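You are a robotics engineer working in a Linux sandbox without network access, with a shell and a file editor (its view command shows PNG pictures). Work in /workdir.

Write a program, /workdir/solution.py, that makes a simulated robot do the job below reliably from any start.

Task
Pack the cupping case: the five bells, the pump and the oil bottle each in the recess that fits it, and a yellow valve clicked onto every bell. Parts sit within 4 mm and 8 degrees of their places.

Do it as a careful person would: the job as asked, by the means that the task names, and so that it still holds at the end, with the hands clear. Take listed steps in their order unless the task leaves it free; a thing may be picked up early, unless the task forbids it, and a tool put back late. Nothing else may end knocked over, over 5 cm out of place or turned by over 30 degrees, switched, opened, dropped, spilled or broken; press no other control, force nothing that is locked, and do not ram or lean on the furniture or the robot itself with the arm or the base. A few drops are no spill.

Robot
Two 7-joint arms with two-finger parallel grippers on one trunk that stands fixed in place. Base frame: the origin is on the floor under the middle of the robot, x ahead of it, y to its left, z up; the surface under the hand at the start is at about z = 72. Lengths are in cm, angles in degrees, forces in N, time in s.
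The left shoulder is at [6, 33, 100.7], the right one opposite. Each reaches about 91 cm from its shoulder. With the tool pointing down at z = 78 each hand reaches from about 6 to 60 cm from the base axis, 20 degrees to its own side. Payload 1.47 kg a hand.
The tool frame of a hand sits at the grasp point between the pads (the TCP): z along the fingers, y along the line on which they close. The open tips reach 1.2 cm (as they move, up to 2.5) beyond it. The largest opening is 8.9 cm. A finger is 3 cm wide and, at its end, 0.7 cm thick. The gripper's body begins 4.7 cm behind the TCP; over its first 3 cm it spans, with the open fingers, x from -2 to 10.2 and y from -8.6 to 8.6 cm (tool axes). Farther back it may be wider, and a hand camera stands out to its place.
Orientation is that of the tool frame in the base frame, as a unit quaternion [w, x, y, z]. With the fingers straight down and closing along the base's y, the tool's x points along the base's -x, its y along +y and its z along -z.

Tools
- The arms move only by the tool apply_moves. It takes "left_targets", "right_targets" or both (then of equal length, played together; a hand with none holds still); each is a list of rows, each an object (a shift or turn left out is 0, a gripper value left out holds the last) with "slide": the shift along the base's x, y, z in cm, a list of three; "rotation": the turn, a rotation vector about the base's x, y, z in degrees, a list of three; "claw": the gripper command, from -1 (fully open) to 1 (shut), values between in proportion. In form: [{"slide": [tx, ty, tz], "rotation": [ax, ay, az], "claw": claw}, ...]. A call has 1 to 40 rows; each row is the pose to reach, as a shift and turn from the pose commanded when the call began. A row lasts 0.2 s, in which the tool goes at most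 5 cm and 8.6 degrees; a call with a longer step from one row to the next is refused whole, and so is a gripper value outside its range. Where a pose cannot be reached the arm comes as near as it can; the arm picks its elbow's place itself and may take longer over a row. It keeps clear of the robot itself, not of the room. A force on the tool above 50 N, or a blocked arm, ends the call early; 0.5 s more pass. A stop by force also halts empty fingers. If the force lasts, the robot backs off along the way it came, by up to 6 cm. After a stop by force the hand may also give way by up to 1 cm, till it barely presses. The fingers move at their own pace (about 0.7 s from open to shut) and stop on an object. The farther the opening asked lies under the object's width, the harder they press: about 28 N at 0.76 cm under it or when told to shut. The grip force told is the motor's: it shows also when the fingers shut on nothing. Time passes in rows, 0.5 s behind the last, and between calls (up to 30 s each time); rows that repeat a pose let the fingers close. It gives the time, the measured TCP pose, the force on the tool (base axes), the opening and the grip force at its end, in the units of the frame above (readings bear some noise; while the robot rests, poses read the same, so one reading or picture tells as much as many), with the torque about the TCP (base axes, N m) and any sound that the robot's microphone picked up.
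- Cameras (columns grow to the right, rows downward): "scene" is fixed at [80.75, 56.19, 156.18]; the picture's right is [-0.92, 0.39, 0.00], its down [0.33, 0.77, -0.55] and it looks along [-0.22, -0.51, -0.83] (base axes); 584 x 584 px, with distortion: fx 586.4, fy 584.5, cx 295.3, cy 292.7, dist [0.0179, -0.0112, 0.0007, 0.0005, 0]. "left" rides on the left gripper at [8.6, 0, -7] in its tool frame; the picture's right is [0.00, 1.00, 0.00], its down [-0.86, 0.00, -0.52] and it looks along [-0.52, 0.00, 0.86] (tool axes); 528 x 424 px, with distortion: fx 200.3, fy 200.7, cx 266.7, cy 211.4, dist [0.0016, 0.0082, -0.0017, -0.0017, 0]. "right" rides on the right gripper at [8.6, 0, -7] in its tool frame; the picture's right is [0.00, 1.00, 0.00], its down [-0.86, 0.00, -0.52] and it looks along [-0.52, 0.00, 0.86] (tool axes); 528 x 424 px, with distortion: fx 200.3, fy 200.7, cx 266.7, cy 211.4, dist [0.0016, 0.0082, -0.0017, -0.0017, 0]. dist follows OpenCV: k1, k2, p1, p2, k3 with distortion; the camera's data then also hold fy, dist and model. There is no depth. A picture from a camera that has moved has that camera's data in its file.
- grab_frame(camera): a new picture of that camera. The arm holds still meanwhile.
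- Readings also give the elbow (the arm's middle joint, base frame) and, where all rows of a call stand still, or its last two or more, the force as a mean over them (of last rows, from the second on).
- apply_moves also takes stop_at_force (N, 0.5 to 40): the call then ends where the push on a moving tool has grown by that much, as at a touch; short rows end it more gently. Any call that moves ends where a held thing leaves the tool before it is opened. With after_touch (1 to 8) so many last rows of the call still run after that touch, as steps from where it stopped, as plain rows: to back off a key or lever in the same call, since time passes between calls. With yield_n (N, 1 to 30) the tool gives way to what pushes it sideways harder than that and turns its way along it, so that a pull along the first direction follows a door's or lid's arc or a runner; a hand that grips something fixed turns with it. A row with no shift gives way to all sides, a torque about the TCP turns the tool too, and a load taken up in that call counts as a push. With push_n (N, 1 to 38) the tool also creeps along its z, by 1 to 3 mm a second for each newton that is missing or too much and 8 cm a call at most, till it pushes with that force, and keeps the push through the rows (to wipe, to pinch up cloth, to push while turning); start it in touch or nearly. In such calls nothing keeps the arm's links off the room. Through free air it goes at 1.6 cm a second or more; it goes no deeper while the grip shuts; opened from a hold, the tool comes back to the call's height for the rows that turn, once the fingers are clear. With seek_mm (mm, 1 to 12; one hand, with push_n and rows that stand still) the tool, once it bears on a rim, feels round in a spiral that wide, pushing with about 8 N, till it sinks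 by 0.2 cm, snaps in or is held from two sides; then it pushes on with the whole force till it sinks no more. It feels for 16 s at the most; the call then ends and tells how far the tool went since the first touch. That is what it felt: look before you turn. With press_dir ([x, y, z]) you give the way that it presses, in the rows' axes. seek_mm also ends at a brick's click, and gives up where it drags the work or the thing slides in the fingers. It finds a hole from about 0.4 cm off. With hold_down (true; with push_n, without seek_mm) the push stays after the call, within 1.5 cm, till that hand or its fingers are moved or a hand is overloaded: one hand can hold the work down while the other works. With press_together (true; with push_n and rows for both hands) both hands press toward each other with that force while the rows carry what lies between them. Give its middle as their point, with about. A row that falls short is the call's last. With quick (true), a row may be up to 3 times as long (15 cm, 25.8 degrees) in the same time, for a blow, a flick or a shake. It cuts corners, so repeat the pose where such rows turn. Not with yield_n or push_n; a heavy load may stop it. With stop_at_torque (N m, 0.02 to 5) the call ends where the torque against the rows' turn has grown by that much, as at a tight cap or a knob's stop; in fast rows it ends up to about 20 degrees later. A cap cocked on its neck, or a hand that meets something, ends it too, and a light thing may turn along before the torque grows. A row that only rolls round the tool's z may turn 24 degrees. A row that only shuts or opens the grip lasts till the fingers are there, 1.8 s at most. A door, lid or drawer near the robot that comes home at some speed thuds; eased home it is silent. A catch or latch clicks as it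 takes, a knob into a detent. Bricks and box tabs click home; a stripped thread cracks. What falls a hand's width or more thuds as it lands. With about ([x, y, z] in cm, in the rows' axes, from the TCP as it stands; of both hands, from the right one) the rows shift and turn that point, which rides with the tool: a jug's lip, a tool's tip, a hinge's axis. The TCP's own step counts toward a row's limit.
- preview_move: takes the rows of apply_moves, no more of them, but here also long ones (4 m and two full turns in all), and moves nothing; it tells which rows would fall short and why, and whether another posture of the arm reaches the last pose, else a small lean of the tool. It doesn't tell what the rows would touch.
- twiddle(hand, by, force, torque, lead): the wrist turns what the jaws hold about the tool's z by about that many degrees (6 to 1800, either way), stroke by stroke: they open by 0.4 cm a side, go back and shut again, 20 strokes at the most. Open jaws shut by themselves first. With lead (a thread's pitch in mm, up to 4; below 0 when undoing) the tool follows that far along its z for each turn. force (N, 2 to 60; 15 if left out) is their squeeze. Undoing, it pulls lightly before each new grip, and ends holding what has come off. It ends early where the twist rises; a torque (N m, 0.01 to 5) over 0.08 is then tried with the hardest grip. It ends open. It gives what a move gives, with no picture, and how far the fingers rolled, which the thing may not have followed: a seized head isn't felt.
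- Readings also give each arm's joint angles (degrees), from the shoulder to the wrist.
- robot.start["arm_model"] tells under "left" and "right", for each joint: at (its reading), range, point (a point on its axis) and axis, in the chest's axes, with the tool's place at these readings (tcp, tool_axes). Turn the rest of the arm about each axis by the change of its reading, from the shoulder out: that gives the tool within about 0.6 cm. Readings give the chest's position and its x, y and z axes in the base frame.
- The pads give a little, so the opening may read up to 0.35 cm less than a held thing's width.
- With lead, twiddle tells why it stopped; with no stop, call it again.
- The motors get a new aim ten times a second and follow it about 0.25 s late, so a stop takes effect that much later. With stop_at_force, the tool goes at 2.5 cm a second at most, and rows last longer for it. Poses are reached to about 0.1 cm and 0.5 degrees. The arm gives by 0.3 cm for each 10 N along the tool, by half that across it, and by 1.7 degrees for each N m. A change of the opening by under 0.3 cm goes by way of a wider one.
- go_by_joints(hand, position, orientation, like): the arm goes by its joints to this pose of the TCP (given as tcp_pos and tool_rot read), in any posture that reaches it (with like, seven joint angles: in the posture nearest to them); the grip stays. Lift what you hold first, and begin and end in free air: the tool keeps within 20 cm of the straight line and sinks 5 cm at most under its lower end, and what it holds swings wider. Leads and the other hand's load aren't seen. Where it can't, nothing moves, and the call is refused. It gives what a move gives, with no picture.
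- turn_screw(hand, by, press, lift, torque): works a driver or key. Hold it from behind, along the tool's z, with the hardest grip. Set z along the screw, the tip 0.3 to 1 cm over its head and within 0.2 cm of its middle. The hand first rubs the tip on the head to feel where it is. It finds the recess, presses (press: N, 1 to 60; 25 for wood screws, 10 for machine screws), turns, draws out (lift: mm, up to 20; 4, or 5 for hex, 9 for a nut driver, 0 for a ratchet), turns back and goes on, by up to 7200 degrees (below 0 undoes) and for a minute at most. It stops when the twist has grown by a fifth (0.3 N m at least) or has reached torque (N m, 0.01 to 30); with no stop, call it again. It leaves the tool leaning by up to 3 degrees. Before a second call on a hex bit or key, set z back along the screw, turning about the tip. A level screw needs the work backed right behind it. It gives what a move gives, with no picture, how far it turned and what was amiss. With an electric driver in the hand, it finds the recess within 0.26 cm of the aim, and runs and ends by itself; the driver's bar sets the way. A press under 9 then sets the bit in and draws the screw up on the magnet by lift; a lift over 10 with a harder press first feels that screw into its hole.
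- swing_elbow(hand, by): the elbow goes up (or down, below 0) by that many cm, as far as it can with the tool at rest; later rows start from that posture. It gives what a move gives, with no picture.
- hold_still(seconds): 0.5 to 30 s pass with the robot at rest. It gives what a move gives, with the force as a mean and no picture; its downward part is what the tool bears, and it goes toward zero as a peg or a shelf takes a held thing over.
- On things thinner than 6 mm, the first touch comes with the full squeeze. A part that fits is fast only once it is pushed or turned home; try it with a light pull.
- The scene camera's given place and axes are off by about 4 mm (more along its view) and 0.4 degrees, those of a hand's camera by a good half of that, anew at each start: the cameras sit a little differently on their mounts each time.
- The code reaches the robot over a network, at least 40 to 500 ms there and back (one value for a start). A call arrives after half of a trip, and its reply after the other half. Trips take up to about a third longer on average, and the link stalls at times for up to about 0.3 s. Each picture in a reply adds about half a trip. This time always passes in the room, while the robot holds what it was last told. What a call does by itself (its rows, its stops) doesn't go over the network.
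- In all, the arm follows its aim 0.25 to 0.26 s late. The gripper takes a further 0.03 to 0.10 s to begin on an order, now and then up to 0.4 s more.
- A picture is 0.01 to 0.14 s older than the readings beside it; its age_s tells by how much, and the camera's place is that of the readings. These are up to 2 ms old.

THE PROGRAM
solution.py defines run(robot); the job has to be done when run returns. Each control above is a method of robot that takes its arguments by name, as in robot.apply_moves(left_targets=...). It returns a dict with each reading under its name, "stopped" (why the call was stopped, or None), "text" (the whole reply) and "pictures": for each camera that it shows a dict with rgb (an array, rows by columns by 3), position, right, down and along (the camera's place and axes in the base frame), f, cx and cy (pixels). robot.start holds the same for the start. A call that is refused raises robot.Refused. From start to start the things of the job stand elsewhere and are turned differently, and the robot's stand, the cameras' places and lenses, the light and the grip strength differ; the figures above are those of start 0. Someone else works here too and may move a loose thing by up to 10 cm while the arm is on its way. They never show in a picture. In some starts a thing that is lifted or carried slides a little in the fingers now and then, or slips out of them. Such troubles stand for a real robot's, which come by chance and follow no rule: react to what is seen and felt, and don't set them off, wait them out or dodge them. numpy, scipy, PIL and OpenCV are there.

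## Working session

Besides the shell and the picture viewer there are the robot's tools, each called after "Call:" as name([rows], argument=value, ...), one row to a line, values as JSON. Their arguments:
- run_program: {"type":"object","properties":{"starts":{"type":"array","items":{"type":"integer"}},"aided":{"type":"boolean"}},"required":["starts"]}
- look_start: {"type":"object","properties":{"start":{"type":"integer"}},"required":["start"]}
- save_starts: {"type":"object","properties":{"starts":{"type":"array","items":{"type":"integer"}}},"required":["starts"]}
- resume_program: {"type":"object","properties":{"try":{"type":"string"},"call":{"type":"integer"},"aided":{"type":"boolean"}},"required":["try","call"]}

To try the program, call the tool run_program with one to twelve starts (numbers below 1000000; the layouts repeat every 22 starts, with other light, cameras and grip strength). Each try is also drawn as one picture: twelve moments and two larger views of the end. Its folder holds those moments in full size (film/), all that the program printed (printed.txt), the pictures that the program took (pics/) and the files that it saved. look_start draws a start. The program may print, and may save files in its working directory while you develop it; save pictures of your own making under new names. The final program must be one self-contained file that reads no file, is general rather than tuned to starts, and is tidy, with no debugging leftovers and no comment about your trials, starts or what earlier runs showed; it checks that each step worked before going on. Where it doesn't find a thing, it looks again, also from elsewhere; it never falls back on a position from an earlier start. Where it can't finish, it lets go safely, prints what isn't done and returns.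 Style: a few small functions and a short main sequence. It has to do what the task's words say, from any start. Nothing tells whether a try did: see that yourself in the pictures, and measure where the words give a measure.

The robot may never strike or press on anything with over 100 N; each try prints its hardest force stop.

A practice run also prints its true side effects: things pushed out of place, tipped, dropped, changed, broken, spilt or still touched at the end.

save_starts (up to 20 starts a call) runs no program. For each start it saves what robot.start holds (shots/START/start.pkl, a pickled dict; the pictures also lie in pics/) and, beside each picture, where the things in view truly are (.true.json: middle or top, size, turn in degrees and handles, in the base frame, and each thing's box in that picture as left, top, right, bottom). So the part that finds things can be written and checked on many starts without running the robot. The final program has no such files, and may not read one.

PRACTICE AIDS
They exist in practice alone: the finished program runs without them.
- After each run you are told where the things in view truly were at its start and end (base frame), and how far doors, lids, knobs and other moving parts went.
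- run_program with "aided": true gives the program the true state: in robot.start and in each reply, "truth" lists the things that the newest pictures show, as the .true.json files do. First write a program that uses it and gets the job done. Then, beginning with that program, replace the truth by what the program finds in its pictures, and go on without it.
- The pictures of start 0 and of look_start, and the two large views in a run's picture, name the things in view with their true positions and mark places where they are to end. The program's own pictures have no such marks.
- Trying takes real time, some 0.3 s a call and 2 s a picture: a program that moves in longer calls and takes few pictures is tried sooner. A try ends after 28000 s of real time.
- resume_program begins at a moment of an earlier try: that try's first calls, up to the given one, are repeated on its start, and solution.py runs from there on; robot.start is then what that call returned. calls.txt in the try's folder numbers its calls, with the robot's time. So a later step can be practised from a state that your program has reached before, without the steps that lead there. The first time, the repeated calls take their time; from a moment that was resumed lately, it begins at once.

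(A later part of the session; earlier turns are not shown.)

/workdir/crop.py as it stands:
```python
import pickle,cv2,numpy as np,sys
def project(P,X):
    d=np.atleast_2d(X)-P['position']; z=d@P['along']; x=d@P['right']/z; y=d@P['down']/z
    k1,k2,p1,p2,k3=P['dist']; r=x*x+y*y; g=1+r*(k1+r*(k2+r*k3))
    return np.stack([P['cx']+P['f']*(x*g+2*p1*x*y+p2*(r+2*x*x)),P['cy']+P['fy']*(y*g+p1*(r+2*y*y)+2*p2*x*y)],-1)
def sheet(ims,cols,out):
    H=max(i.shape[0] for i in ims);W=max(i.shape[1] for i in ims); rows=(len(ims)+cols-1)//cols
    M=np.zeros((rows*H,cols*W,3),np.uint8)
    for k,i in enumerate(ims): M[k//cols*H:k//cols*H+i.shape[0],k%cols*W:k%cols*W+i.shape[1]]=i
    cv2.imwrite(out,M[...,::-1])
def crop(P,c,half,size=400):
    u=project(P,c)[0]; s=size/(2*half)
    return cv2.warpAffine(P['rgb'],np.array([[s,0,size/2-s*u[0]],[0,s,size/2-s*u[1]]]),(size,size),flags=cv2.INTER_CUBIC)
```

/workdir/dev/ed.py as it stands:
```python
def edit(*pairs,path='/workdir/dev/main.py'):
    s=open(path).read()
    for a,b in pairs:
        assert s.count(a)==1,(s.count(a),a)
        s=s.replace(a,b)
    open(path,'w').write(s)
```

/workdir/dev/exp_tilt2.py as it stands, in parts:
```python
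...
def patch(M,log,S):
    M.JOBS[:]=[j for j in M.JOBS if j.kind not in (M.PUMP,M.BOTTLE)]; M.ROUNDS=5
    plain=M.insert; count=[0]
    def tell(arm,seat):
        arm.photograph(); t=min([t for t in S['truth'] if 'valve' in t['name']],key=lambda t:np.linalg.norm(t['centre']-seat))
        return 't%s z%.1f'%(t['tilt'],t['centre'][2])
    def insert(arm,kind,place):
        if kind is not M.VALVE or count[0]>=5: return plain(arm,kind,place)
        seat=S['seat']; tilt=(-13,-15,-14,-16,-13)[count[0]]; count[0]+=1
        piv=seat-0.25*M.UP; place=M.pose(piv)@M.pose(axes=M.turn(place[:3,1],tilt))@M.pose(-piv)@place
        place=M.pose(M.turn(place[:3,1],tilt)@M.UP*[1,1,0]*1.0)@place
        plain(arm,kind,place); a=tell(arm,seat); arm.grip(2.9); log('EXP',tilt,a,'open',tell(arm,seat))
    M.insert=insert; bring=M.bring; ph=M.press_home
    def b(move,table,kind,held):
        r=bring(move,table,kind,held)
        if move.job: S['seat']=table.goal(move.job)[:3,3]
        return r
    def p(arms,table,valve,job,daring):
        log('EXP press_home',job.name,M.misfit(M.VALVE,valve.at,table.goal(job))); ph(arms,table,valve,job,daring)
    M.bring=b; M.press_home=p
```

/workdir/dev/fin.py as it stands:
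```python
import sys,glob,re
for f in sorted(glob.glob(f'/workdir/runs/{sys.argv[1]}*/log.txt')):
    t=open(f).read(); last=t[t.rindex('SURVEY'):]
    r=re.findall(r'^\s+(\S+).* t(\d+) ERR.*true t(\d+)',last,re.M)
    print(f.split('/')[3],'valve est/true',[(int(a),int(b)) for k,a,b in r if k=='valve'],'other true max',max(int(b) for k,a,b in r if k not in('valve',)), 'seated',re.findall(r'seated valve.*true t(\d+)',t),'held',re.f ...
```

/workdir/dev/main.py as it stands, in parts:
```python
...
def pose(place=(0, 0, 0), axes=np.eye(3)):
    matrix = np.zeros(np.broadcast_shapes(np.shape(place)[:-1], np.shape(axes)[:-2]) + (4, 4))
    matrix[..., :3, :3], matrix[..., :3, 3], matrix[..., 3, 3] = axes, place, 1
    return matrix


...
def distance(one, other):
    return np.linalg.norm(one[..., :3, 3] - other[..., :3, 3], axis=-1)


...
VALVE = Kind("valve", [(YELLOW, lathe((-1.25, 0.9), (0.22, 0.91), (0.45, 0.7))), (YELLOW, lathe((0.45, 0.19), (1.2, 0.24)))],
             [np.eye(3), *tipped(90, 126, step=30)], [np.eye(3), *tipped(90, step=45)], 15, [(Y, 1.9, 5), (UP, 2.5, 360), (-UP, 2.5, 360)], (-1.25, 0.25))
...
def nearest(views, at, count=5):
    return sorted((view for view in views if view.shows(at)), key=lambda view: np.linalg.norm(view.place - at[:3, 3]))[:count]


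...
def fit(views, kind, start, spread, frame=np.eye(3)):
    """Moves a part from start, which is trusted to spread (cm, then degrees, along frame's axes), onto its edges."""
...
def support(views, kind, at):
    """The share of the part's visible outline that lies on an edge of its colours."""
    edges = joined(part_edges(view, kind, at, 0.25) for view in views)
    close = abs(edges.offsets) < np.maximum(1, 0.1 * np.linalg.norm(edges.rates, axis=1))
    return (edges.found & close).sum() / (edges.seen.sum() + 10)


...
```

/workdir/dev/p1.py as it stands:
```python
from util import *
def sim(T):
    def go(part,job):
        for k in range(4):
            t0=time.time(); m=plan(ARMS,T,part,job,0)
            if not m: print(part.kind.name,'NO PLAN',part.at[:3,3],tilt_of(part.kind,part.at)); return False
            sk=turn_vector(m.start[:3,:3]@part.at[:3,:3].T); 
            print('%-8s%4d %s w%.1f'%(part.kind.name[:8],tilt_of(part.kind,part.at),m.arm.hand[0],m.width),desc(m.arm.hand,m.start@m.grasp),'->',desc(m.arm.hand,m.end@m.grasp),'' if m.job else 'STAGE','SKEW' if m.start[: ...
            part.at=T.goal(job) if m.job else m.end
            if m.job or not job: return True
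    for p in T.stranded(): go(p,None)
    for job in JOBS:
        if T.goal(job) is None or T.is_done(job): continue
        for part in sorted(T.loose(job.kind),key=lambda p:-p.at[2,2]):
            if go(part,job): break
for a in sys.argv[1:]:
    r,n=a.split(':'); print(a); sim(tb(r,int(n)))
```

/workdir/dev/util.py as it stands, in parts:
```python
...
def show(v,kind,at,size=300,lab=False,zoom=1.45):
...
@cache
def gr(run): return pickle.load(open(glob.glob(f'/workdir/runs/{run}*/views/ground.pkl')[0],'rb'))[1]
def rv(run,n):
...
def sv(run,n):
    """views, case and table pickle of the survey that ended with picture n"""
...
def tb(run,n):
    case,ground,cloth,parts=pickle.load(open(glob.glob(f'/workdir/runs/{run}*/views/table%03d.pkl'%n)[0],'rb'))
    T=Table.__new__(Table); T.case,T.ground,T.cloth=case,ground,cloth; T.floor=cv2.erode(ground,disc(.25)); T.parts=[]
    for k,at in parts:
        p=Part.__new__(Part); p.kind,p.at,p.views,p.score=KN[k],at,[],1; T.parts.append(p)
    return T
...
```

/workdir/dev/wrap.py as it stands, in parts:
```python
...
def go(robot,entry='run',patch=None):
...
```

```bash
cd /workdir/dev; sed -i 's#/workdir/runs/{run}\*/#/workdir/runs/{run}/#g' util.py; python - <<'E'
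from ed import edit
edit(('''        if distance(self.tool, self.home) > 3:
            with suppress(Trouble):''','''        if case is not None and distance(self.tool, self.home) > 3:
            with suppress(Trouble):'''))
E
A=$(for d in ../runs/01[012]_*; do echo "$(basename $d):13"; done); echo $A | xargs -n 11 -P 2 sh -c 'python p1.py "$@" > /tmp/p1_$$.txt 2>&1' _; cat /tmp/p1_*.txt > /tmp/p1all; rm /tmp/p1_*.txt; grep -c STAGE /tmp/p1all; grep -E "NO PLAN|SKEW|Error" /tmp/p1all; grep -c . /tmp/p1all; grep -E "re 2[0-9]" /tmp/p1all
```

```text
33
319
pump       5 l w2.5 [ 42.6  27.6 75.8] ti   5 ro  0 tw  25 re 27.3 -> [ 60.3   9.3 78.1] ti   0 ro  0 tw -66 re 51.7   0.2s
valve      0 l w1.9 [ 42.0  14.2 75.1] ti  10 ro  0 tw -28 re 29.3 -> [ 72.0  19.8 82.6] ti  10 ro  0 tw  -3 re 55.8   1.3s
3.7 cm b   0 r w3.6 [ 34.6   1.1 76.4] ti  20 ro  0 tw -25 re 29.5 -> [ 64.8  11.1 78.5] ti  19 ro  0 tw  -6 re 57.6   1.3s
pump       7 l w2.5 [ 43.6  25.9 76.0] ti   5 ro  4 tw  23 re 27.8 -> [ 60.3  -0.7 78.1] ti   0 ro  0 tw -58 re 56.4   0.2s
pump       7 l w2.5 [ 43.6  23.3 75.9] ti   5 ro -4 tw -23 re 28.3 -> [ 60.2   4.3 78.1] ti   0 ro  0 tw -62 re 53.8   0.2s
valve      6 r w1.9 [ 43.2 -17.0 74.9] ti   8 ro  0 tw  22 re 29.3 -> [ 65.4   9.1 82.4] ti  15 ro  0 tw  -5 re 59.2   1.5s
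valve      0 l w1.9 [ 41.4  15.9 75.2] ti  15 ro  0 tw -66 re 29.7 -> [ 71.9   9.8 82.6] ti  15 ro  0 tw   4 re 56.1   1.4s
valve     90 r w1.9 [ 42.5  -7.2 75.0] ti  55 ro  0 tw -39 re 26.7 -> [ 72.2 -15.4 81.8] ti -34 ro  0 tw-104 re 58.7   4.7s
5.1 cm b   0 l w5.0 [ 49.3  30.5 77.1] ti  15 ro  0 tw -14 re 29.6 -> [ 72.0   5.6 78.3] ti  15 ro  0 tw  -7 re 57.6   0.9s
pump      10 l w2.5 [ 45.3  30.2 76.2] ti   6 ro  7 tw  41 re 27.5 -> [ 60.3   4.3 78.3] ti   0 ro  0 tw -62 re 53.9   0.2s
pump      15 l w2.5 [ 45.8  21.3 76.3] ti   7 ro 13 tw  47 re 27.7 -> [ 60.3   4.3 78.3] ti   0 ro  0 tw -62 re 53.8   0.2s
3.0 cm b  91 r w2.9 [ 83.4 -26.5 75.2] ti  28 ro  0 tw  -5 re 58.3 -> [ 42.2 -17.2 75.2] ti  29 ro  0 tw  66 re 29.1 STAGE  4.2s
valve      0 l w1.9 [ 39.0   4.0 75.2] ti  15 ro  0 tw   0 re 29.9 -> [ 72.4   5.4 82.6] ti  15 ro  0 tw  -7 re 58.2   1.2s
valve      0 r w1.9 [ 84.8 -14.4 75.3] ti  40 ro  0 tw -13 re 58.4 -> [ 38.4   6.0 75.3] ti  40 ro  0 tw  24 re 29.9 STAGE  3.8s
valve      0 l w1.9 [ 38.5   6.3 75.2] ti  15 ro  0 tw -35 re 29.5 -> [ 71.8   9.9 82.6] ti  15 ro  0 tw   4 re 56.0   1.4s
valve      0 r w1.9 [ 47.1 -20.3 76.1] ti  14 ro  0 tw -18 re 29.4 -> [ 72.4  -8.4 82.6] ti  15 ro  0 tw  -5 re 57.1   1.2s
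3.0 cm b  90 r w2.9 [ 72.2 -25.0 75.3] ti   0 ro  0 tw -89 re 59.1 -> [ 37.9 -15.6 75.3] ti  -1 ro  0 tw  16 re 29.1 STAGE  4.1s
valve      0 l w1.9 [ 38.1   4.6 75.2] ti  15 ro  0 tw -19 re 29.4 -> [ 71.8  15.0 82.6] ti  15 ro  0 tw   0 re 54.5   1.4s
valve      0 l w1.9 [ 84.1  18.8 75.3] ti  35 ro  0 tw  -2 re 57.8 -> [ 38.2   5.2 75.3] ti  34 ro  0 tw  55 re 29.4 STAGE  4.5s
valve      0 l w1.9 [ 38.6   5.1 75.2] ti  15 ro  0 tw -19 re 29.4 -> [ 71.8  19.9 82.6] ti  15 ro  0 tw  -3 re 53.4   1.5s
valve      0 l w1.9 [ 41.2  12.4 75.2] ti  14 ro  0 tw  47 re 29.2 -> [ 72.4  10.4 82.6] ti  15 ro  0 tw   3 re 56.4   1.4s
5.1 cm b   0 l w5.0 [ 49.5  30.6 77.1] ti  14 ro  0 tw  -4 re 29.6 -> [ 72.0   5.6 78.3] ti  15 ro  0 tw  -7 re 57.6   1.0s
valve      0 l w1.9 [ 47.3  22.9 76.1] ti  14 ro  0 tw -29 re 29.5 -> [ 71.8  14.9 82.6] ti  15 ro  0 tw   0 re 54.5   1.3s
valve      0 l w1.9 [ 47.1  26.3 75.8] ti   9 ro  0 tw   9 re 29.9 -> [ 64.6  15.6 82.4] ti  10 ro  0 tw -43 re 50.9   1.4s
```

```bash
cd /workdir; cat > solution.py <<'E'
import sys,os; sys.path.insert(0,'/workdir/dev')
import wrap, exp_tilt2
def run(robot):
    start=int(os.getcwd().split('start')[-1].split('/')[0])
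    wrap.go(robot,patch=exp_tilt2.patch if start in (29,30) else None)
E
sed -i 's/M.ROUNDS=5/M.ROUNDS=5; M.Table.stranded=lambda s:[]/' dev/exp_tilt2.py; cat dev/exp_tilt2.py | head -4
```

```text
import os,numpy as np
def patch(M,log,S):
    M.JOBS[:]=[j for j in M.JOBS if j.kind not in (M.PUMP,M.BOTTLE)]; M.ROUNDS=5; M.Table.stranded=lambda s:[]
    plain=M.insert; count=[0]
```

Call:
run_program(starts=[29,30,53,31], aided=true)

```text
start 29: the program ran to its end; ended at 725 s after 389 calls; force stops 0; side effects: none; picture: runs/018_start29/film.png
truly, at the start (base frame, cm): largest cupping bell middle [43.2, -14.0, 75.6], turned 4.0 degrees; large cupping bell middle [49.7, 30.5, 76.1], turned 175.0 degrees; medium cupping bell middle [56.8, 31.0, 76.1], turned 163.0 degrees; small cupping bell middle [50.5, -5.6, 76.1], turned -97.0 degrees; smallest cupping bell middle [70.8, -13.9, 76.1], turned 9.0 degrees; cupping pump middle [38.4, 4.3, 73.2], turned -12.0 degrees; mugwort oil bottle middle [79.3, 34.3, 76.1], turned 5.0 degrees; cupping valve middle [70.1, 26.9, 74.1], turned 21.0 degrees; cupping valve middle [70.8, -18.7, 74.1], turned -29.0 degrees; cupping valve middle [42.0, -3.0, 73.2], turned 155.0 degrees; cupping valve middle [47.2, 22.9, 74.1], turned 72.0 degrees; cupping valve middle [53.9, 1.5, 74.1], turned -32.0 degrees; green t-shirt middle [58.9, -36.0, 74.6]; cupping work board middle [63.5, 6.0, 72.4], turned -90.0 degrees; yellow t-shirt middle [59.6, 50.4, 75.0]; cupping case middle [67.5, 6.0, 74.2], turned -90.0 degrees
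truly, at the end (base frame, cm): largest cupping bell middle [71.9, 15.0, 77.3], turned 10.0 degrees; large cupping bell middle [72.5, 5.4, 77.3], turned 120.0 degrees; medium cupping bell middle [72.4, -3.5, 77.3], turned 130.0 degrees; small cupping bell middle [64.6, 16.0, 77.3], turned -69.0 degrees; smallest cupping bell middle [65.3, 9.0, 77.3], turned 14.0 degrees; cupping pump middle [38.4, 4.3, 73.2], turned -12.0 degrees; mugwort oil bottle middle [79.3, 34.3, 76.1], turned 5.0 degrees; cupping valve middle [72.4, -3.5, 80.6], turned -4.0 degrees; cupping valve middle [71.9, 15.0, 80.7], turned 0.0 degrees; cupping valve middle [64.6, 16.0, 80.6], turned 180.0 degrees; cupping valve middle [72.5, 5.4, 80.7], turned 50.0 degrees; cupping valve middle [65.3, 9.0, 80.6], turned -40.0 degrees; green t-shirt middle [58.9, -36.0, 74.6]; yellow t-shirt middle [59.6, 50.4, 75.0]
truly, parts that move: flat batteries drawer slides from 0 (shut) to 90 (open) mm: 0 at the start, 0 to 0 on the way, 0 at the end; spare pegs drawer slides from 0 (shut) to 90 (open) mm: 0 at the start, 0 to 0 on the way, 0 at the end; rubber bands drawer slides from 0 (shut) to 90 (open) mm: 0 at the start, 0 to 0 on the way, 0 at the end; odds and ends drawer slides from 0 (shut) to 90 (open) mm: 0 at the start, 0 to 0 on the way, 0 at the end
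The case is packed.
pictures 77 calls 389 robot 725 s real 758 s

start 30: the program ran to its end; ended at 1137 s after 608 calls; force stops 0; side effects: none; picture: runs/018_start30/film.png
truly, at the start (base frame, cm): largest cupping bell middle [78.3, -13.8, 76.1], turned -101.0 degrees; large cupping bell middle [55.8, 33.0, 76.1], turned 83.0 degrees; medium cupping bell middle [89.0, 29.9, 75.2], turned -90.0 degrees; small cupping bell middle [52.8, -19.3, 76.1], turned 23.0 degrees; smallest cupping bell middle [48.0, -6.2, 76.1], turned -16.0 degrees; cupping pump middle [44.1, 19.0, 73.9], turned -9.0 degrees; mugwort oil bottle middle [76.6, 32.0, 76.1], turned -35.0 degrees; cupping valve middle [46.8, 26.2, 74.1], turned -13.0 degrees; cupping valve middle [69.8, -12.6, 74.1], turned -95.0 degrees; cupping valve middle [61.4, 23.8, 74.1], turned -61.0 degrees; cupping valve middle [54.3, -9.8, 74.1], turned -95.0 degrees; cupping valve middle [46.8, -18.3, 74.1], turned 114.0 degrees; green t-shirt middle [58.9, -36.0, 74.6]; cupping work board middle [63.5, 6.0, 72.4], turned -90.0 degrees; cupping case middle [67.5, 6.0, 74.2], turned -90.0 degrees
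truly, at the end (base frame, cm): largest cupping bell middle [71.9, 15.3, 77.3], turned -100.0 degrees; large cupping bell middle [72.7, 5.8, 77.3], turned 30.0 degrees; medium cupping bell middle [72.7, -3.2, 77.3], turned -121.0 degrees; small cupping bell middle [64.6, 16.3, 77.3], turned 59.0 degrees; smallest cupping bell middle [65.6, 9.3, 77.3], turned -16.0 degrees; cupping pump middle [44.0, 19.1, 73.9], turned -8.0 degrees; mugwort oil bottle middle [76.6, 32.1, 76.1], turned -35.0 degrees; cupping valve middle [71.9, 15.3, 80.7], turned -9.0 degrees; cupping valve middle [72.7, -3.2, 80.7], turned -85.0 degrees; cupping valve middle [65.6, 9.3, 80.6], turned -134.0 degrees; cupping valve middle [64.6, 16.3, 80.6], turned -75.0 degrees; cupping valve middle [72.7, 5.8, 80.7], turned 139.0 degrees; green t-shirt middle [58.9, -36.0, 74.6]; yellow t-shirt middle [59.6, 50.4, 75.0]
truly, parts that move: flat batteries drawer slides from 0 (shut) to 90 (open) mm: 0 at the start, 0 to 0 on the way, 0 at the end; spare pegs drawer slides from 0 (shut) to 90 (open) mm: 0 at the start, 0 to 0 on the way, 0 at the end; rubber bands drawer slides from 0 (shut) to 90 (open) mm: 0 at the start, 0 to 0 on the way, 0 at the end; odds and ends drawer slides from 0 (shut) to 90 (open) mm: 0 at the start, 0 to 0 on the way, 0 at the end
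Looking again: the valve does not go in.
The case is packed.
pictures 101 calls 608 robot 1137 s real 1265 s

start 53: the program ran to its end; ended at 1209 s after 543 calls; force stops 0; side effects: none; picture: runs/018_start53/film.png
truly, at the start (base frame, cm): largest cupping bell middle [70.5, -20.4, 76.1], turned -48.0 degrees; large cupping bell middle [86.2, 19.0, 75.2], turned 54.0 degrees; medium cupping bell middle [72.6, 26.3, 76.1], turned -172.0 degrees; small cupping bell middle [53.6, -22.9, 76.1], turned 33.0 degrees; smallest cupping bell middle [86.8, -20.6, 75.2], turned 99.0 degrees; cupping pump middle [44.2, 20.9, 73.9], turned 136.0 degrees; mugwort oil bottle middle [65.7, 21.4, 76.1], turned 86.0 degrees; cupping valve middle [44.5, -20.6, 72.9], turned -82.0 degrees; cupping valve middle [59.2, -29.2, 73.2], turned 156.0 degrees; cupping valve middle [43.8, 9.6, 72.9], turned -82.0 degrees; cupping valve middle [84.6, -1.2, 73.2], turned 0.0 degrees; cupping valve middle [63.0, -18.3, 74.1], turned 24.0 degrees; cupping work board middle [63.5, 1.0, 72.4], turned -90.0 degrees; yellow t-shirt middle [59.6, 45.4, 75.0]; green t-shirt middle [58.9, -41.0, 74.6]; cupping case middle [67.5, 1.0, 74.2], turned -90.0 degrees
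truly, at the end (base frame, cm): largest cupping bell middle [71.8, 10.0, 77.3], turned -42.0 degrees; large cupping bell middle [72.3, 0.5, 77.3], turned 67.0 degrees; medium cupping bell middle [72.4, -8.4, 77.3], turned 165.0 degrees; small cupping bell middle [64.5, 10.9, 77.3], turned 51.0 degrees; smallest cupping bell middle [65.3, 4.1, 77.3], turned 128.0 degrees; cupping pump middle [60.3, 0.6, 75.3], turned -90.0 degrees; mugwort oil bottle middle [65.8, -9.1, 77.3], turned 90.0 degrees; cupping valve middle [72.4, -8.4, 80.7], turned 75.0 degrees; cupping valve middle [64.5, 10.9, 80.6], turned -1.0 degrees; cupping valve middle [72.3, 0.5, 80.7], turned -136.0 degrees; cupping valve middle [71.8, 10.0, 80.7], turned 8.0 degrees; cupping valve middle [65.3, 4.1, 80.6], turned 44.0 degrees; green t-shirt middle [58.9, -41.0, 74.6]; yellow t-shirt middle [59.6, 45.4, 75.0]
truly, parts that move: flat batteries drawer slides from 0 (shut) to 90 (open) mm: 0 at the start, 0 to 0 on the way, 0 at the end; spare pegs drawer slides from 0 (shut) to 90 (open) mm: 0 at the start, 0 to 0 on the way, 0 at the end; rubber bands drawer slides from 0 (shut) to 90 (open) mm: 0 at the start, 0 to 0 on the way, 0 at the end; odds and ends drawer slides from 0 (shut) to 90 (open) mm: 0 at the start, 0 to 0 on the way, 0 at the end
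Looking again: stopped in row 14 (right hand): the held thing left the tool; the commanded pose is now the measured one.
Looking again: the valve does not lie in the hand as it should.
The case is packed.
pictures 100 calls 543 robot 1209 s real 1116 s

start 31: the program ran to its end; ended at 822 s after 412 calls; force stops 0; side effects: none; picture: runs/018_start31/film.png
truly, at the start (base frame, cm): largest cupping bell middle [70.5, -20.4, 76.1], turned -48.0 degrees; large cupping bell middle [86.2, 19.0, 75.2], turned 54.0 degrees; medium cupping bell middle [72.6, 26.3, 76.1], turned -172.0 degrees; small cupping bell middle [53.6, -22.9, 76.1], turned 33.0 degrees; smallest cupping bell middle [86.8, -20.6, 75.2], turned 99.0 degrees; cupping pump middle [44.2, 20.9, 73.9], turned 136.0 degrees; mugwort oil bottle middle [65.7, 21.4, 76.1], turned 86.0 degrees; cupping valve middle [44.5, -20.6, 72.9], turned -82.0 degrees; cupping valve middle [59.2, -29.2, 73.2], turned 156.0 degrees; cupping valve middle [43.8, 9.6, 72.9], turned -82.0 degrees; cupping valve middle [84.6, -1.2, 73.2], turned 0.0 degrees; cupping valve middle [63.0, -18.3, 74.1], turned 24.0 degrees; green t-shirt middle [58.9, -41.0, 74.6]; yellow t-shirt middle [59.6, 45.4, 75.0]; cupping work board middle [63.5, 1.0, 72.4], turned -90.0 degrees; cupping case middle [67.5, 1.0, 74.2], turned -90.0 degrees
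truly, at the end (base frame, cm): largest cupping bell middle [71.9, 10.0, 77.3], turned -28.0 degrees; large cupping bell middle [72.3, 0.5, 77.3], turned 66.0 degrees; medium cupping bell middle [72.4, -8.4, 77.3], turned 158.0 degrees; small cupping bell middle [64.6, 11.0, 77.3], turned 50.0 degrees; smallest cupping bell middle [65.4, 4.1, 77.3], turned 117.0 degrees; cupping pump middle [60.4, 0.6, 75.3], turned -89.0 degrees; mugwort oil bottle middle [65.8, -8.9, 77.3], turned 90.0 degrees; cupping valve middle [65.4, 4.1, 80.6], turned 42.0 degrees; cupping valve middle [71.9, 10.0, 80.7], turned -83.0 degrees; cupping valve middle [64.6, 11.0, 80.6], turned -122.0 degrees; cupping valve middle [72.3, 0.5, 80.7], turned -14.0 degrees; cupping valve middle [72.4, -8.4, 80.6], turned 14.0 degrees; green t-shirt middle [58.9, -41.0, 74.6]; yellow t-shirt middle [59.6, 45.4, 75.0]
truly, parts that move: flat batteries drawer slides from 0 (shut) to 90 (open) mm: 0 at the start, 0 to 0 on the way, 0 at the end; spare pegs drawer slides from 0 (shut) to 90 (open) mm: 0 at the start, 0 to 0 on the way, 0 at the end; rubber bands drawer slides from 0 (shut) to 90 (open) mm: 0 at the start, 0 to 0 on the way, 0 at the end; odds and ends drawer slides from 0 (shut) to 90 (open) mm: 0 at the start, 0 to 0 on the way, 0 at the end
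The case is packed.
pictures 67 calls 412 robot 822 s real 799 s
```

```bash
cd /workdir; grep -E "EXP|PRINT|NOT SEEN|left:" runs/018*/log.txt | cut -c1-200; python dev/fin.py 018; python dev/hts.py '018_start[35][13]' valve bell bottle pump
```

```text
runs/018_start29/log.txt:   left: ['5.8 cm bell into its recess', '5.1 cm bell into its recess', '4.4 cm bell into its recess', '3.7 cm bell into its recess', '3.0 cm bell into its recess', 'valve ont
runs/018_start29/log.txt:EXP -13 t12 z80.9 open t10 z80.8
runs/018_start29/log.txt:EXP -15 t9 z80.8 open t8 z80.8
runs/018_start29/log.txt:EXP -14 t14 z80.9 open t10 z80.8
runs/018_start29/log.txt:EXP -16 t15 z80.9 open t10 z80.8
runs/018_start29/log.txt:EXP -13 t10 z80.7 open t2 z80.6
runs/018_start29/log.txt:   left: ['valve onto the 5.8 cm bell', 'valve onto the 5.1 cm bell', 'valve onto the 4.4 cm bell', 'valve onto the 3.7 cm bell']
runs/018_start29/log.txt:EXP press_home valve onto the 5.8 cm bell [0.11 0.18 6.22]
runs/018_start29/log.txt:EXP press_home valve onto the 5.1 cm bell [0.06 0.16 6.61]
runs/018_start29/log.txt:EXP press_home valve onto the 4.4 cm bell [0.07 0.16 5.58]
runs/018_start29/log.txt:EXP press_home valve onto the 3.7 cm bell [0.09 0.07 6.22]
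runs/018_start29/log.txt:   left: []
runs/018_start29/log.txt:PRINT The case is packed.
runs/018_start30/log.txt:   left: ['5.8 cm bell into its recess', '5.1 cm bell into its recess', '4.4 cm bell into its recess', '3.7 cm bell into its recess', '3.0 cm bell into its recess', 'valve ont
runs/018_start30/log.txt:EXP -13 t1 z80.7 open t1 z80.7
runs/018_start30/log.txt:PRINT Looking again: the valve does not go in.
runs/018_start30/log.txt:   left: ['valve onto the 5.1 cm bell', 'valve onto the 4.4 cm bell', 'valve onto the 3.7 cm bell', 'valve onto the 3.0 cm bell']
runs/018_start30/log.txt:EXP -14 t17 z80.9 open t14 z80.8
runs/018_start30/log.txt:EXP -16 t17 z80.9 open t15 z80.8
runs/018_start30/log.txt:EXP -13 t7 z80.7 open t1 z80.6
runs/018_start30/log.txt:   left: ['valve onto the 5.1 cm bell', 'valve onto the 4.4 cm bell']
runs/018_start30/log.txt:EXP press_home valve onto the 5.1 cm bell [0.12 0.27 7.96]
runs/018_start30/log.txt:EXP press_home valve onto the 4.4 cm bell [ 0.18  0.16 12.42]
runs/018_start30/log.txt:   left: ['valve onto the 5.1 cm bell']
runs/018_start30/log.txt:EXP press_home valve onto the 5.1 cm bell [0.11 0.14 8.52]
runs/018_start30/log.txt:   left: []
runs/018_start30/log.txt:PRINT The case is packed.
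runs/018_start31/log.txt:   left: ['5.8 cm bell into its recess', '5.1 cm bell into its recess', '4.4 cm bell into its recess', '3.7 cm bell into its recess', '3.0 cm bell into its recess', 'pump into
runs/018_start31/log.txt:   left: []
runs/018_start31/log.txt:PRINT The case is packed.
runs/018_start53/log.txt:   left: ['5.8 cm bell into its recess', '5.1 cm bell into its recess', '4.4 cm bell into its recess', '3.7 cm bell into its recess', '3.0 cm bell into its recess', 'pump into
runs/018_start53/log.txt:PRINT Looking again: stopped in row 14 (right hand): the held thing left the tool; the commanded pose is now the measured one.
runs/018_start53/log.txt:   left: ['3.7 cm bell into its recess', '3.0 cm bell into its recess', 'pump into its recess', 'oil bottle into its recess', 'valve onto the 5.8 cm bell', 'valve onto the 5.1
runs/018_start53/log.txt:  in hand NOT SEEN valve [72.9   3.77 86.7 ] t1 ERR [-0.    0.17  0.1 ] true t3 y-136.0 s0.19
runs/018_start53/log.txt:  in hand NOT SEEN valve [42.27 -2.95 81.55] t90 ERR [ 0.07  0.35 -0.25] true t36 y-27.0 s0.09
runs/018_start53/log.txt:  in hand NOT SEEN valve [42.35 -3.4  81.67] t90 ERR [ 0.05 -0.3  -0.23] true t36 y23.0 s0.00
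runs/018_start53/log.txt:  in hand NOT SEEN valve [42.15 -2.24 84.31] t115 ERR [-0.15 -0.14 -0.39] true t11 y-23.0 s0.00
runs/018_start53/log.txt:PRINT Looking again: the valve does not lie in the hand as it should.
runs/018_start53/log.txt:   left: ['valve onto the 3.0 cm bell']
runs/018_start53/log.txt:   left: []
runs/018_start53/log.txt:PRINT The case is packed.
018_start29 valve est/true [(1, 1), (1, 2), (3, 0), (1, 0), (2, 0)] other true max 0 seated ['10', '8', '10', '10', '2'] held [('1', '1'), ('0', '2'), ('0', '1'), ('0', '0'), ('0', '0')]
018_start30 valve est/true [(1, 0), (1, 1), (1, 3), (1, 1), (2, 1)] other true max 12 seated ['1', '14', '15', '1', '1'] held [('1', '1'), ('0', '0'), ('1', '1'), ('1', '1'), ('1', '0'), ('0', '0')]
018_start31 valve est/true [(1, 0), (1, 2), (3, 1), (2, 0), (1, 1)] other true max 0 seated ['2', '1', '0', '1', '0'] held [('0', '0'), ('1', '1'), ('0', '1'), ('0', '1'), ('1', '1'), ('0', '2')]
018_start53 valve est/true [(2, 0), (3, 1), (1, 2), (3, 0), (2, 1)] other true max 0 seated ['1', '1', '1', '1', '2'] held [('0', '1'), ('0', '0'), ('50', '52'), ('0', '1'), ('130', '4'), ('0', '0'), ('1', '2')]
valve 10
[0.49   0.517  0.5525 0.565  0.5775 0.61   0.61  ]
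err mean [-0.05 -0.02 -0.04] sd [0.06 0.05 0.07] scores [0.34   0.3625 0.435  0.51  ]
bell 10
[-0.15   -0.0915 -0.005   0.04    0.06    0.0855  0.09  ]
err mean [-0.01 -0.01 -0.01] sd [0.02 0.05 0.08] scores [0.81  0.828 0.855 0.88 ]
   018_start53 [ 0.03 -0.03 -0.21] 0.81 ['3:-0.15']
oil bottle 2
[-0.04   0.029  0.305  0.65   0.995  1.271  1.34 ]
err mean [-0.08  0.   -0.02] sd [0.06 0.01 0.02] scores [0.55  0.552 0.56  0.57 ]
   018_start53 [-0.13  0.01 -0.01] 0.59 ['3:1.34', '9:-0.05']
pump 2
[0.63  0.633 0.645 0.66  0.675 0.687 0.69 ]
err mean [ 0.02 -0.03  0.02] sd [0.   0.06 0.04] scores [0.73  0.732 0.74  0.75 ]
```

```bash
cd /workdir; grep -B26 "PRINT Looking again: the valve does not lie" runs/018_start53/log.txt | cut -c1-250; echo; grep -A12 "EXP press_home" runs/018_start29/log.txt | cut -c1-250 | head -30
```

```text
    picture 70
  seated valve [64.42 10.89 80.7 ] t0 ERR [-0.08 -0.01  0.1 ] true t1 y-1.0 off [-0.1  -0.03  0.  ] s0.64
      #443 976s l ap 16 [-24.73  29.17  11.45]  -> [ 40.07  40.01 100.04] F [0.3, 0.4, -0.1] w 8.87 0.1 [ -2 -34  -9 144  -4  59  -9]  
PLAN valve [ 62.94 -18.38  73.8 ] t126  right w 1.9 [ 62.9 -18.7 76.1] ti  31 ro  0 tw  72 re 48 -> [ 42.2   1.1 74.9] ti  -5 ro  0 tw  46 re 43 STAGE
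      #445 986s r ap 19 [ 22.95  21.3  -17.41]  -> [ 63.05 -18.77  82.64] F [0.0, 0.2, -0.2] w 8.92 0.0 [   8   30   -3  103   44   50 -111]  
    picture 71
  seen valve [ 62.99 -18.33  73.8 ] t126 ERR [-0.01 -0.03 -0.3 ] true t0 y24.0 s0.41
      #448 989s r ap 1 0.32432432432432434  -> [ 63.01 -18.77  82.62] F [-0.4, 0.0, -0.3] w 3.04 0.0   
      #449 992s r ap 11 [-0.04  0.12 -3.85] {'stop_at_force': 5} -> [ 62.81 -18.64  78.71] F [0.0, 1.1, -0.7] w 3.04 0.1 [   7   34   -2  104   46   47 -115]  
      #450 995s r ap 8 [ 0.16 -0.01 -2.65] {'stop_at_force': 5} -> [ 63.   -18.49  76.05] F [0.2, -0.3, 0.4] w 3.04 0.0   
      #451 996s r ap 1 0.8423423423423424  -> [ 63.   -18.5   76.07] F [-0.5, 0.7, -0.8] w 1.89 28.1   
      #452 998s r ap 6 [0. 0. 3.]  -> [ 63.06 -18.68  79.11] F [-0.6, -0.1, -0.3] w 1.89 27.2   
      #453 1000s r ap 4 [0.   0.   4.76]  -> [ 62.97 -18.54  83.92] F [0.5, -0.8, -0.1] w 1.89 27.5   
      #454 1003s r ap 11 [-20.72  16.62  -0.29]  -> [42.35 -2.18 83.6 ] F [0.3, 0.8, 0.3] w 1.89 27.7 [ 47  14  -5 122  -4  48 -46]  
    picture 72
  in hand NOT SEEN valve [42.35 -3.4  81.67] t90 ERR [ 0.05 -0.3  -0.23] true t36 y23.0 s0.00
      #456 1007s r ap 13 [0. 0. 3.]  -> [42.35 -2.06 86.57] F [-0.8, 0.2, 1.1] w 1.89 27.8 [ 48   0  -8 143  -1  16   1]  
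    picture 73
  in hand NOT SEEN valve [42.15 -2.24 84.31] t115 ERR [-0.15 -0.14 -0.39] true t11 y-23.0 s0.00
      #458 1011s r ap 12 [ 20.62 -16.59   0.05]  -> [ 63.17 -18.62  86.53] F [-0.1, -0.8, 0.1] w 1.89 27.6 [  17   28  -15  101   46   58 -111]  
      #459 1014s r ap 13 [-0.1  -0.01 -5.23] {'stop_at_force': 5} -> [ 62.86 -18.57  81.46] F [-0.4, 0.7, -0.2] w 1.89 27.7 [  16   32  -13  103   50   53 -115]  
      #460 1017s r ap 13 [-0.1  -0.01 -5.23] {'stop_at_force': 5} -> [ 62.78 -18.62  76.16] F [-0.2, -0.6, -0.3] w 1.89 28.5 [  14   38  -10  102   53   48 -120]  
      #461 1019s r ap 3 [ 0.13 -0.02 -0.07] {'stop_at_force': 5} -> [ 62.93 -18.69  76.04] F [0.9, 0.2, -1.2] w 1.89 27.9   
      #462 1020s r ap 1 0.32657657657657657  -> [ 62.9  -18.65  76.07] F [0.8, -0.7, 0.4] w 2.95 0.0   
      #463 1022s r ap 6 [ 0. -0.  6.]  -> [ 62.86 -18.65  82.13] F [-0.6, -0.1, -0.8] w 2.95 0.1   
      #464 1024s r ap 1 -1.0  -> [ 62.88 -18.64  82.12] F [-0.1, 0.0, 0.2] w 8.9 0.1   
PRINT Looking again: the valve does not lie in the hand as it should.

EXP press_home valve onto the 5.8 cm bell [0.11 0.18 6.22]
PLAN valve [71.84 14.98 80.71] t0  left w 1.9 [ 72.0  14.9 82.6] ti  15 ro  0 tw   0 re 54 -> [ 72.0  14.9 82.6] ti  15 ro  0 tw   0 re 54 valve onto the 5.8 cm bell
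      #321 582s l ap 17 [ 31.89 -25.21 -11.42]  -> [72.04 14.91 88.75] F [0.1, 0.1, 0.3] w 8.86 0.0 [ -5  39  28  84 -24  47  14]  
      #322 583s l ap 1 0.32432432432432434  -> [72.07 14.92 88.79] F [-0.1, 0.9, 0.2] w 2.98 0.0   
      #323 586s l ap 10 [-0.05  0.01 -3.48] {'stop_at_force': 5} -> [72.02 14.88 85.21] F [0.6, 0.3, -0.2] w 2.98 0.1 [ -5  41  26  86 -25  42  14]  
      #324 588s l ap 8 [-0.    0.05 -2.59] {'stop_at_force': 5} -> [71.99 14.98 82.52] F [-0.7, 0.3, 0.8] w 2.98 0.0   
      #325 589s l ap 1 0.8423423423423424  -> [72.01 15.   82.68] F [-0.5, -0.6, 0.9] w 1.94 28.0   
      #326 593s l ap 23 [ 0.  0. -4.] {'stop_at_force': 28} -> [72.16 14.94 82.22] F [-0.5, -0.6, 2.1] w 1.83 27.9 [ -4  44  24  87 -26  39  15] STOP stopped in row 16 (left hand): the force on the tool changed by as muc 
      #327 594s l ap 1 0.34009009009009006  -> [72.02 15.   82.12] F [0.2, -0.5, -0.7] w 2.97 0.1   
      #328 596s l ap 6 [-0.01 -0.02  6.  ]  -> [72.04 15.02 88.1 ] F [-1.1, -0.2, 0.0] w 2.97 0.0   
      #329 597s l ap 1 -1.0  -> [72.04 15.05 88.14] F [-0.7, 0.2, -0.1] w 8.81 0.2   
      #330 601s l ap 17 [-32.04  24.95  11.86]  -> [ 39.98  39.81 100.05] F [0.3, 0.2, -0.4] w 8.81 0.0 [-29 -34  14 144  12  61 -22]  
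EXP press_home valve onto the 5.1 cm bell [0.06 0.16 6.61]
PLAN valve [72.25  5.57 80.7 ] t0  left w 1.9 [ 71.7   5.7 82.4] ti  15 ro  0 tw   7 re 57 -> [ 71.7   5.7 82.4] ti  15 ro  0 tw   7 re 57 valve onto the 5.1 cm bell
      #332 606s l ap 18 [ 31.7  -34.09 -11.65]  -> [71.66  5.83 88.33] F [0.6, -0.1, -0.9] w 8.81 0.1 [  3  46  30  74 -30  52  24]  
      #333 607s l ap 1 0.32432432432432434  -> [71.63  5.81 88.31] F [0.3, -0.8, -0.4] w 3.02 0.1   
      #334 610s l ap 9 [ 0.05 -0.09 -3.01] {'stop_at_force': 5} -> [71.74  5.88 85.33] F [0.5, -0.5, 0.4] w 3.02 0.1 [  3  48  29  76 -31  48  24]  
      #335 612s l ap 9 [-0.06 -0.16 -2.93] {'stop_at_force': 5} -> [71.68  5.62 82.51] F [0.1, -0.3, 0.2] w 3.02 0.1 [  4  50  28  76 -31  46  25]  
      #336 613s l ap 1 0.8423423423423424  -> [71.67  5.62 82.49] F [0.3, 0.0, 0.0] w 1.88 27.8   
      #337 617s l ap 23 [ 0.  0. -4.] {'stop_at_force': 28} -> [72.1   5.46 82.03] F [-1.0, 0.4, 2.1] w 1.88 28.1 [  5  51  27  76 -32  44  26] STOP stopped in row 17 (left hand): the force on the tool changed by as muc 
      #338 619s l ap 1 0.3288288288288289  -> [72.09  5.47 81.92] F [-0.5, 0.4, -0.9] w 2.99 0.1   
      #339 621s l ap 6 [0.01 0.03 6.  ]  -> [72.1   5.4  87.95] F [0.1, 0.6, 0.1] w 2.99 0.0   
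      #340 622s l ap 1 -1.0  -> [72.09  5.4  87.88] F [-0.2, 0.0, 0.3] w 8.89 0.1   
      #341 626s l ap 19 [-32.09  34.6   12.12]  -> [39.96 40.1  99.95] F [-0.1, 0.2, -0.6] w 8.89 0.1 [-30 -34  14 144  13  60 -23]  
EXP press_home valve onto the 4.4 cm bell [0.07 0.16 5.58]
PLAN valve [72.36 -3.5  80.71] t0  right w 1.9 [ 71.9  -3.8 82.4] ti  15 ro  0 tw   6 re 58 -> [ 71.9  -3.8 82.4] ti  15 ro  0 tw   6 re 58 valve onto the 4.4 cm bell
      #343 632s r ap 19 [ 31.89  36.19 -11.68]  -> [71.82 -3.79 88.36] F [0.5, 0.6, -0.1] w 8.84 0.1 [ 44  48 -32  70  31  54 -22]  
      #344 633s r ap 1 0.32432432432432434  -> [71.81 -3.84 88.34] F [0.0, 0.0, -0.2] w 3.07 0.0   
      #345 635s r ap 9 [ 0.04  0.04 -3.03] {'stop_at_force': 5} -> [71.91 -3.67 85.39] F [-0.5, 0.0, 0.2] w 3.07 0.0 [ 43  51 -31  72  32  51 -23]  
      #346 638s r ap 9 [-0.06 -0.13 -2.98] {'stop_at_force': 5} -> [71.89 -3.79 82.34] F [0.8, -0.3, -0.3] w 3.07 0.1 [ 43  53 -29  73  33  47 -24]  
```

```bash
cd /workdir; grep -E "PLAN valve|seen valve|in hand.*valve|^    valve|SURVEY|picture" runs/018_start53/log.txt | grep -v "^    picture" | cut -c1-200; cd dev; cat > t2.py <<'E'
from util import *
run='018_start53'
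T=tb(run,52) if 0 else None
import os
print(sorted(os.listdir(f'/workdir/runs/{run}/views'))[-26:])
E
python t2.py
```

```text
SURVEY case [67.49  1.07 75.45] [-0.   -0.    0.02] [array([-0.06,  0.14, -0.26,  0.05,  0.13, -0.1 ]), array([ 0.17,  0.04,  0.16,  0.04,  0.11, -0.07])] real 88
    valve [84.59 -1.18 73.25] t0 ERR [-0.01  0.02  0.05] true t0 y0.0 s0.86
    valve [43.75  9.61 72.9 ] t90 ERR [-0.05  0.01  0.  ] true t90 y-82.0 s0.70
    valve [ 44.54 -20.53  72.9 ] t90 ERR [0.04 0.07 0.  ] true t90 y-82.0 s0.59
    valve [ 63.   -18.27  74.15] t0 ERR [0.   0.03 0.05] true t0 y24.0 s0.59
    valve [ 59.21 -29.07  73.25] t0 ERR [0.01 0.13 0.05] true t0 y156.0 s0.57
PLAN valve [84.59 -1.18 73.25] t0  left w 1.9 [ 83.9  -0.8 75.2] ti  45 ro  0 tw  -3 re 60 -> [ 38.1 -12.3 75.2] ti  45 ro  0 tw  -5 re 31 STAGE
  seen valve [84.59 -1.17 73.25] t0 ERR [-0.01  0.03  0.05] true t0 y0.0 s0.55
  in hand valve [ 36.99 -10.7   82.2 ] t0 ERR [-0.01  0.   -0.  ] true t1 y-36.0 moved [-0.02 -0.01 -0.02] [-0.01  0.02 -0.01] s0.60 | expected valve [ 37.01 -10.73  82.2 ] t0 ERR [ 0.01 -0.03 -0.  ] 
  seen valve [ 38.45 -12.9   73.25] t0 ERR [-0.05 -0.    0.05] true t0 y-35.0 s0.65
SURVEY case [67.48  1.08 75.45] [-0.   -0.    0.02] [array([-0.02,  0.13, -0.24,  0.  ,  0.06, -0.12]), array([ 0.15,  0.05,  0.19,  0.05,  0.14, -0.08])] real 427
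    valve [ 38.48 -12.9   73.25] t0 ERR [-0.02  0.    0.05] true t0 y-35.0 s0.85
    valve [ 44.51 -20.56  72.9 ] t90 ERR [0.01 0.04 0.  ] true t90 y-82.0 s0.69
    valve [43.75  9.61 72.9 ] t90 ERR [-0.05  0.01  0.  ] true t90 y-82.0 s0.67
    valve [ 59.21 -29.36  72.9 ] t126 ERR [ 0.01 -0.16 -0.3 ] true t0 y156.0 s0.64
    valve [ 62.94 -18.38  73.8 ] t126 ERR [-0.06 -0.08 -0.3 ] true t0 y24.0 s0.55
PLAN valve [ 38.48 -12.9   73.25] t0  left w 1.9 [ 38.6 -13.1 75.2] ti  14 ro  0 tw  -4 re 42 -> [ 71.8   9.9 82.6] ti  15 ro  0 tw   4 re 56 valve onto the 5.8 cm bell
  seen valve [ 38.44 -12.9   73.25] t0 ERR [-0.06 -0.    0.05] true t0 y-35.0 s0.65
  in hand valve [68.61 10.97 86.43] t0 ERR [-0.09 -0.03  0.03] true t0 y8.0 moved [-0.02  0.   -0.01] [ 0.   -0.18 -0.  ] s0.62 | expected valve [68.63 10.97 86.43] t0 ERR [-0.07 -0.03  0.03] true t0 
PLAN valve [43.75  9.61 72.9 ] t90  right w 1.9 [ 42.5   9.4 74.8] ti  60 ro  0 tw -39 re 36 -> [ 71.8  -1.2 82.0] ti -29 ro  0 tw-130 re 58 valve onto the 5.1 cm bell
  seen valve [43.7   9.63 72.9 ] t90 ERR [-0.1   0.03 -0.  ] true t90 y-82.0 s0.72
  in hand NOT SEEN valve [72.9   3.77 86.7 ] t1 ERR [-0.    0.17  0.1 ] true t3 y-136.0 s0.19
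  in hand valve [72.22  1.65 88.62] t50 ERR [-0.08 -0.05 -0.08] true t52 y-17.0 moved [ 0.   -0.01  0.  ] [-0.08  0.05  0.05] s0.39 | expected valve [72.22  1.64 88.62] t50 ERR [-0.08 -0.06 -0.08] tru
PLAN valve [ 44.51 -20.56  72.9 ] t90  left w 1.9 [ 43.3 -20.7 74.8] ti  60 ro  0 tw  62 re 52 -> [ 71.7  -6.5 82.0] ti -29 ro  0 tw 136 re 60 valve onto the 4.4 cm bell
  seen valve [ 44.49 -20.66  72.9 ] t90 ERR [-0.01 -0.06 -0.  ] true t90 y-82.0 s0.73
  in hand valve [ 72.83 -11.38  86.66] t0 ERR [ 0.03 -0.08 -0.04] true t1 y75.0 moved [ 0.01 -0.    0.01] [-0.01 -0.01  0.01] s0.50 | expected valve [ 72.83 -11.38  86.67] t0 ERR [ 0.03 -0.08 -0.03] t
PLAN valve [ 59.21 -29.36  72.9 ] t126  right w 1.9 [ 59.2 -29.3 75.4] ti  24 ro  0 tw -83 re 45 -> [ 42.2  -1.5 74.9] ti  59 ro  0 tw  49 re 32 STAGE
  seen valve [ 59.2  -29.33  72.9 ] t126 ERR [ 0.   -0.13 -0.3 ] true t0 y156.0 s0.40
  in hand NOT SEEN valve [42.27 -2.95 81.55] t90 ERR [ 0.07  0.35 -0.25] true t36 y-27.0 s0.09
  in hand valve [42.08 -4.59 83.98] t130 ERR [ 0.18  0.11 -0.42] true t4 y-84.0 moved [0.1  0.   0.12] [-0.03  0.17  0.01] s0.28 | expected valve [41.97 -4.67 84.06] t130 ERR [ 0.07  0.03 -0.34] true 
  seen valve [42.28  0.58 73.25] t0 ERR [-0.02 -0.02  0.05] true t0 y-30.0 s0.66
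PLAN valve [42.28  0.58 73.25] t0  left w 1.9 [ 42.4   0.4 75.2] ti  15 ro  0 tw  -2 re 34 -> [ 64.6  10.9 82.6] ti  15 ro  0 tw   5 re 48 valve onto the 3.7 cm bell
  seen valve [42.25  0.55 73.25] t0 ERR [-0.05 -0.05  0.05] true t0 y-30.0 s0.65
  in hand valve [61.55 11.81 86.75] t0 ERR [0.05 0.01 0.05] true t0 y-2.0 moved [0.02 0.01 0.02] [-0.07  0.02 -0.01] s0.57 | expected valve [61.53 11.83 86.77] t0 ERR [0.03 0.03 0.07] true t0 y-2.0 s0
PLAN valve [ 62.94 -18.38  73.8 ] t126  right w 1.9 [ 62.9 -18.7 76.1] ti  31 ro  0 tw  72 re 48 -> [ 42.2   1.1 74.9] ti  -5 ro  0 tw  46 re 43 STAGE
  seen valve [ 62.99 -18.33  73.8 ] t126 ERR [-0.01 -0.03 -0.3 ] true t0 y24.0 s0.41
  in hand NOT SEEN valve [42.35 -3.4  81.67] t90 ERR [ 0.05 -0.3  -0.23] true t36 y23.0 s0.00
  in hand NOT SEEN valve [42.15 -2.24 84.31] t115 ERR [-0.15 -0.14 -0.39] true t11 y-23.0 s0.00
SURVEY case [67.52  1.07 75.45] [-0.   -0.    0.05] [array([-0.04,  0.12, -0.24,  0.01,  0.09, -0.15]), array([ 0.13,  0.04,  0.17,  0.07,  0.16, -0.09])] real 999
    valve [71.73 10.01 80.7 ] t3 ERR [-0.07  0.01 -0.  ] true t1 y8.0 s0.89
    valve [64.49 10.89 80.7 ] t5 ERR [-0.01 -0.01  0.1 ] true t1 y-1.0 s0.88
    valve [72.31  0.52 80.71] t1 ERR [0.01 0.02 0.01] true t1 y-136.0 s0.82
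    valve [72.35 -8.37 80.86] t1 ERR [-0.05  0.03  0.16] true t0 y75.0 s0.79
    valve [ 62.9  -18.35  74.15] t0 ERR [0.   0.05 0.05] true t0 y25.0 s0.57
PLAN valve [ 62.9  -18.35  74.15] t0  right w 1.9 [ 62.9 -18.4 76.1] ti  19 ro  0 tw   1 re 42 -> [ 65.2   4.1 82.6] ti  19 ro  0 tw  -2 re 54 valve onto the 3.0 cm bell
  seen valve [ 62.87 -18.35  74.15] t0 ERR [-0.03  0.05  0.05] true t0 y25.0 s0.70
  in hand valve [62.56  2.79 86.39] t1 ERR [-0.14 -0.01 -0.11] true t2 y42.0 moved [ 0.03 -0.    0.03] [0.01 0.08 0.01] s0.52 | expected valve [62.53  2.77 86.41] t1 ERR [-0.17 -0.03 -0.09] true t2 y4
SURVEY case [67.51  1.09 75.45] [-0.   -0.   -0.01] [array([-0.03,  0.15, -0.22,  0.05,  0.08, -0.13]), array([ 0.13,  0.05,  0.18,  0.05,  0.13, -0.05])] real 1116
    valve [72.32 -8.29 80.8 ] t2 ERR [-0.08  0.11  0.1 ] true t0 y75.0 s0.84
    valve [71.69  9.97 80.87] t3 ERR [-0.11 -0.03  0.17] true t1 y8.0 s0.84
    valve [65.24  4.1  80.85] t1 ERR [-0.06 -0.    0.25] true t2 y44.0 s0.83
    valve [64.49 10.92 80.8 ] t3 ERR [-0.01  0.02  0.2 ] true t0 y-1.0 s0.81
    valve [72.24  0.51 80.88] t2 ERR [-0.06  0.01  0.18] true t1 y-136.0 s0.73
['099.pkl', '100.pkl', 'ground.pkl', 'held015.pkl', 'held018.pkl', 'held021.pkl', 'held024.pkl', 'held027.pkl', 'held043.pkl', 'held046.pkl', 'held049.pkl', 'held052.pkl', 'held055.pkl', 'held058.pkl', 'held059.pkl', 'held062.pkl', 'held065.pkl', 'held066.pkl', 'held069.pkl', 'held072.pkl', 'held073.pkl', 'held087.pkl', 'table013.pkl', 'table041.pkl', 'table085.pkl', 'table100.pkl']
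```

```bash
cd /workdir/dev; cat > t2.py <<'E'
from util import *
run='018_start53'; V,case=sv(run,41); T=tb(run,41); rows=[]
for c in ([59.2,-29.2,73.25],[63,-18.3,74.15]):
    at=pose(c); near=nearest(V,at); wrong=min(T.parts,key=lambda p:distance(p.at,at)).at
    right=fit(near,VALVE,at,[1,1,.02,.3,.3,20]); print(right[:3,3],support(near,VALVE,right),support(near,VALVE,wrong),[(v.hand,round(support([v],VALVE,right),2),round(support([v],VALVE,wrong),2)) for v in near])
    rows+=[np.hstack([show(v,VALVE,right,260,zoom=1.9) for v in near]),np.hstack([show(v,VALVE,wrong,260,lab=True,zoom=1.9) for v in near])]
cv2.imwrite('/tmp/a.png',np.vstack(rows)[...,::-1])
E
python t2.py
```

```text
[ 59.2  -29.08  73.25] 0.6067415730337079 0.5625 [('right', 0.36, 0.41), ('right', 0.5, 0.09), ('right', 0.27, 0.32), ('left', 0.53, 0.57), ('left', 0.4, 0.42)]
[ 62.97 -18.19  74.15] 0.5 0.5392156862745098 [('right', 0.44, 0.55), ('right', 0.32, 0.19), ('right', 0.5, 0.24), ('right', 0.17, 0.4), ('left', 0.34, 0.48)]
```

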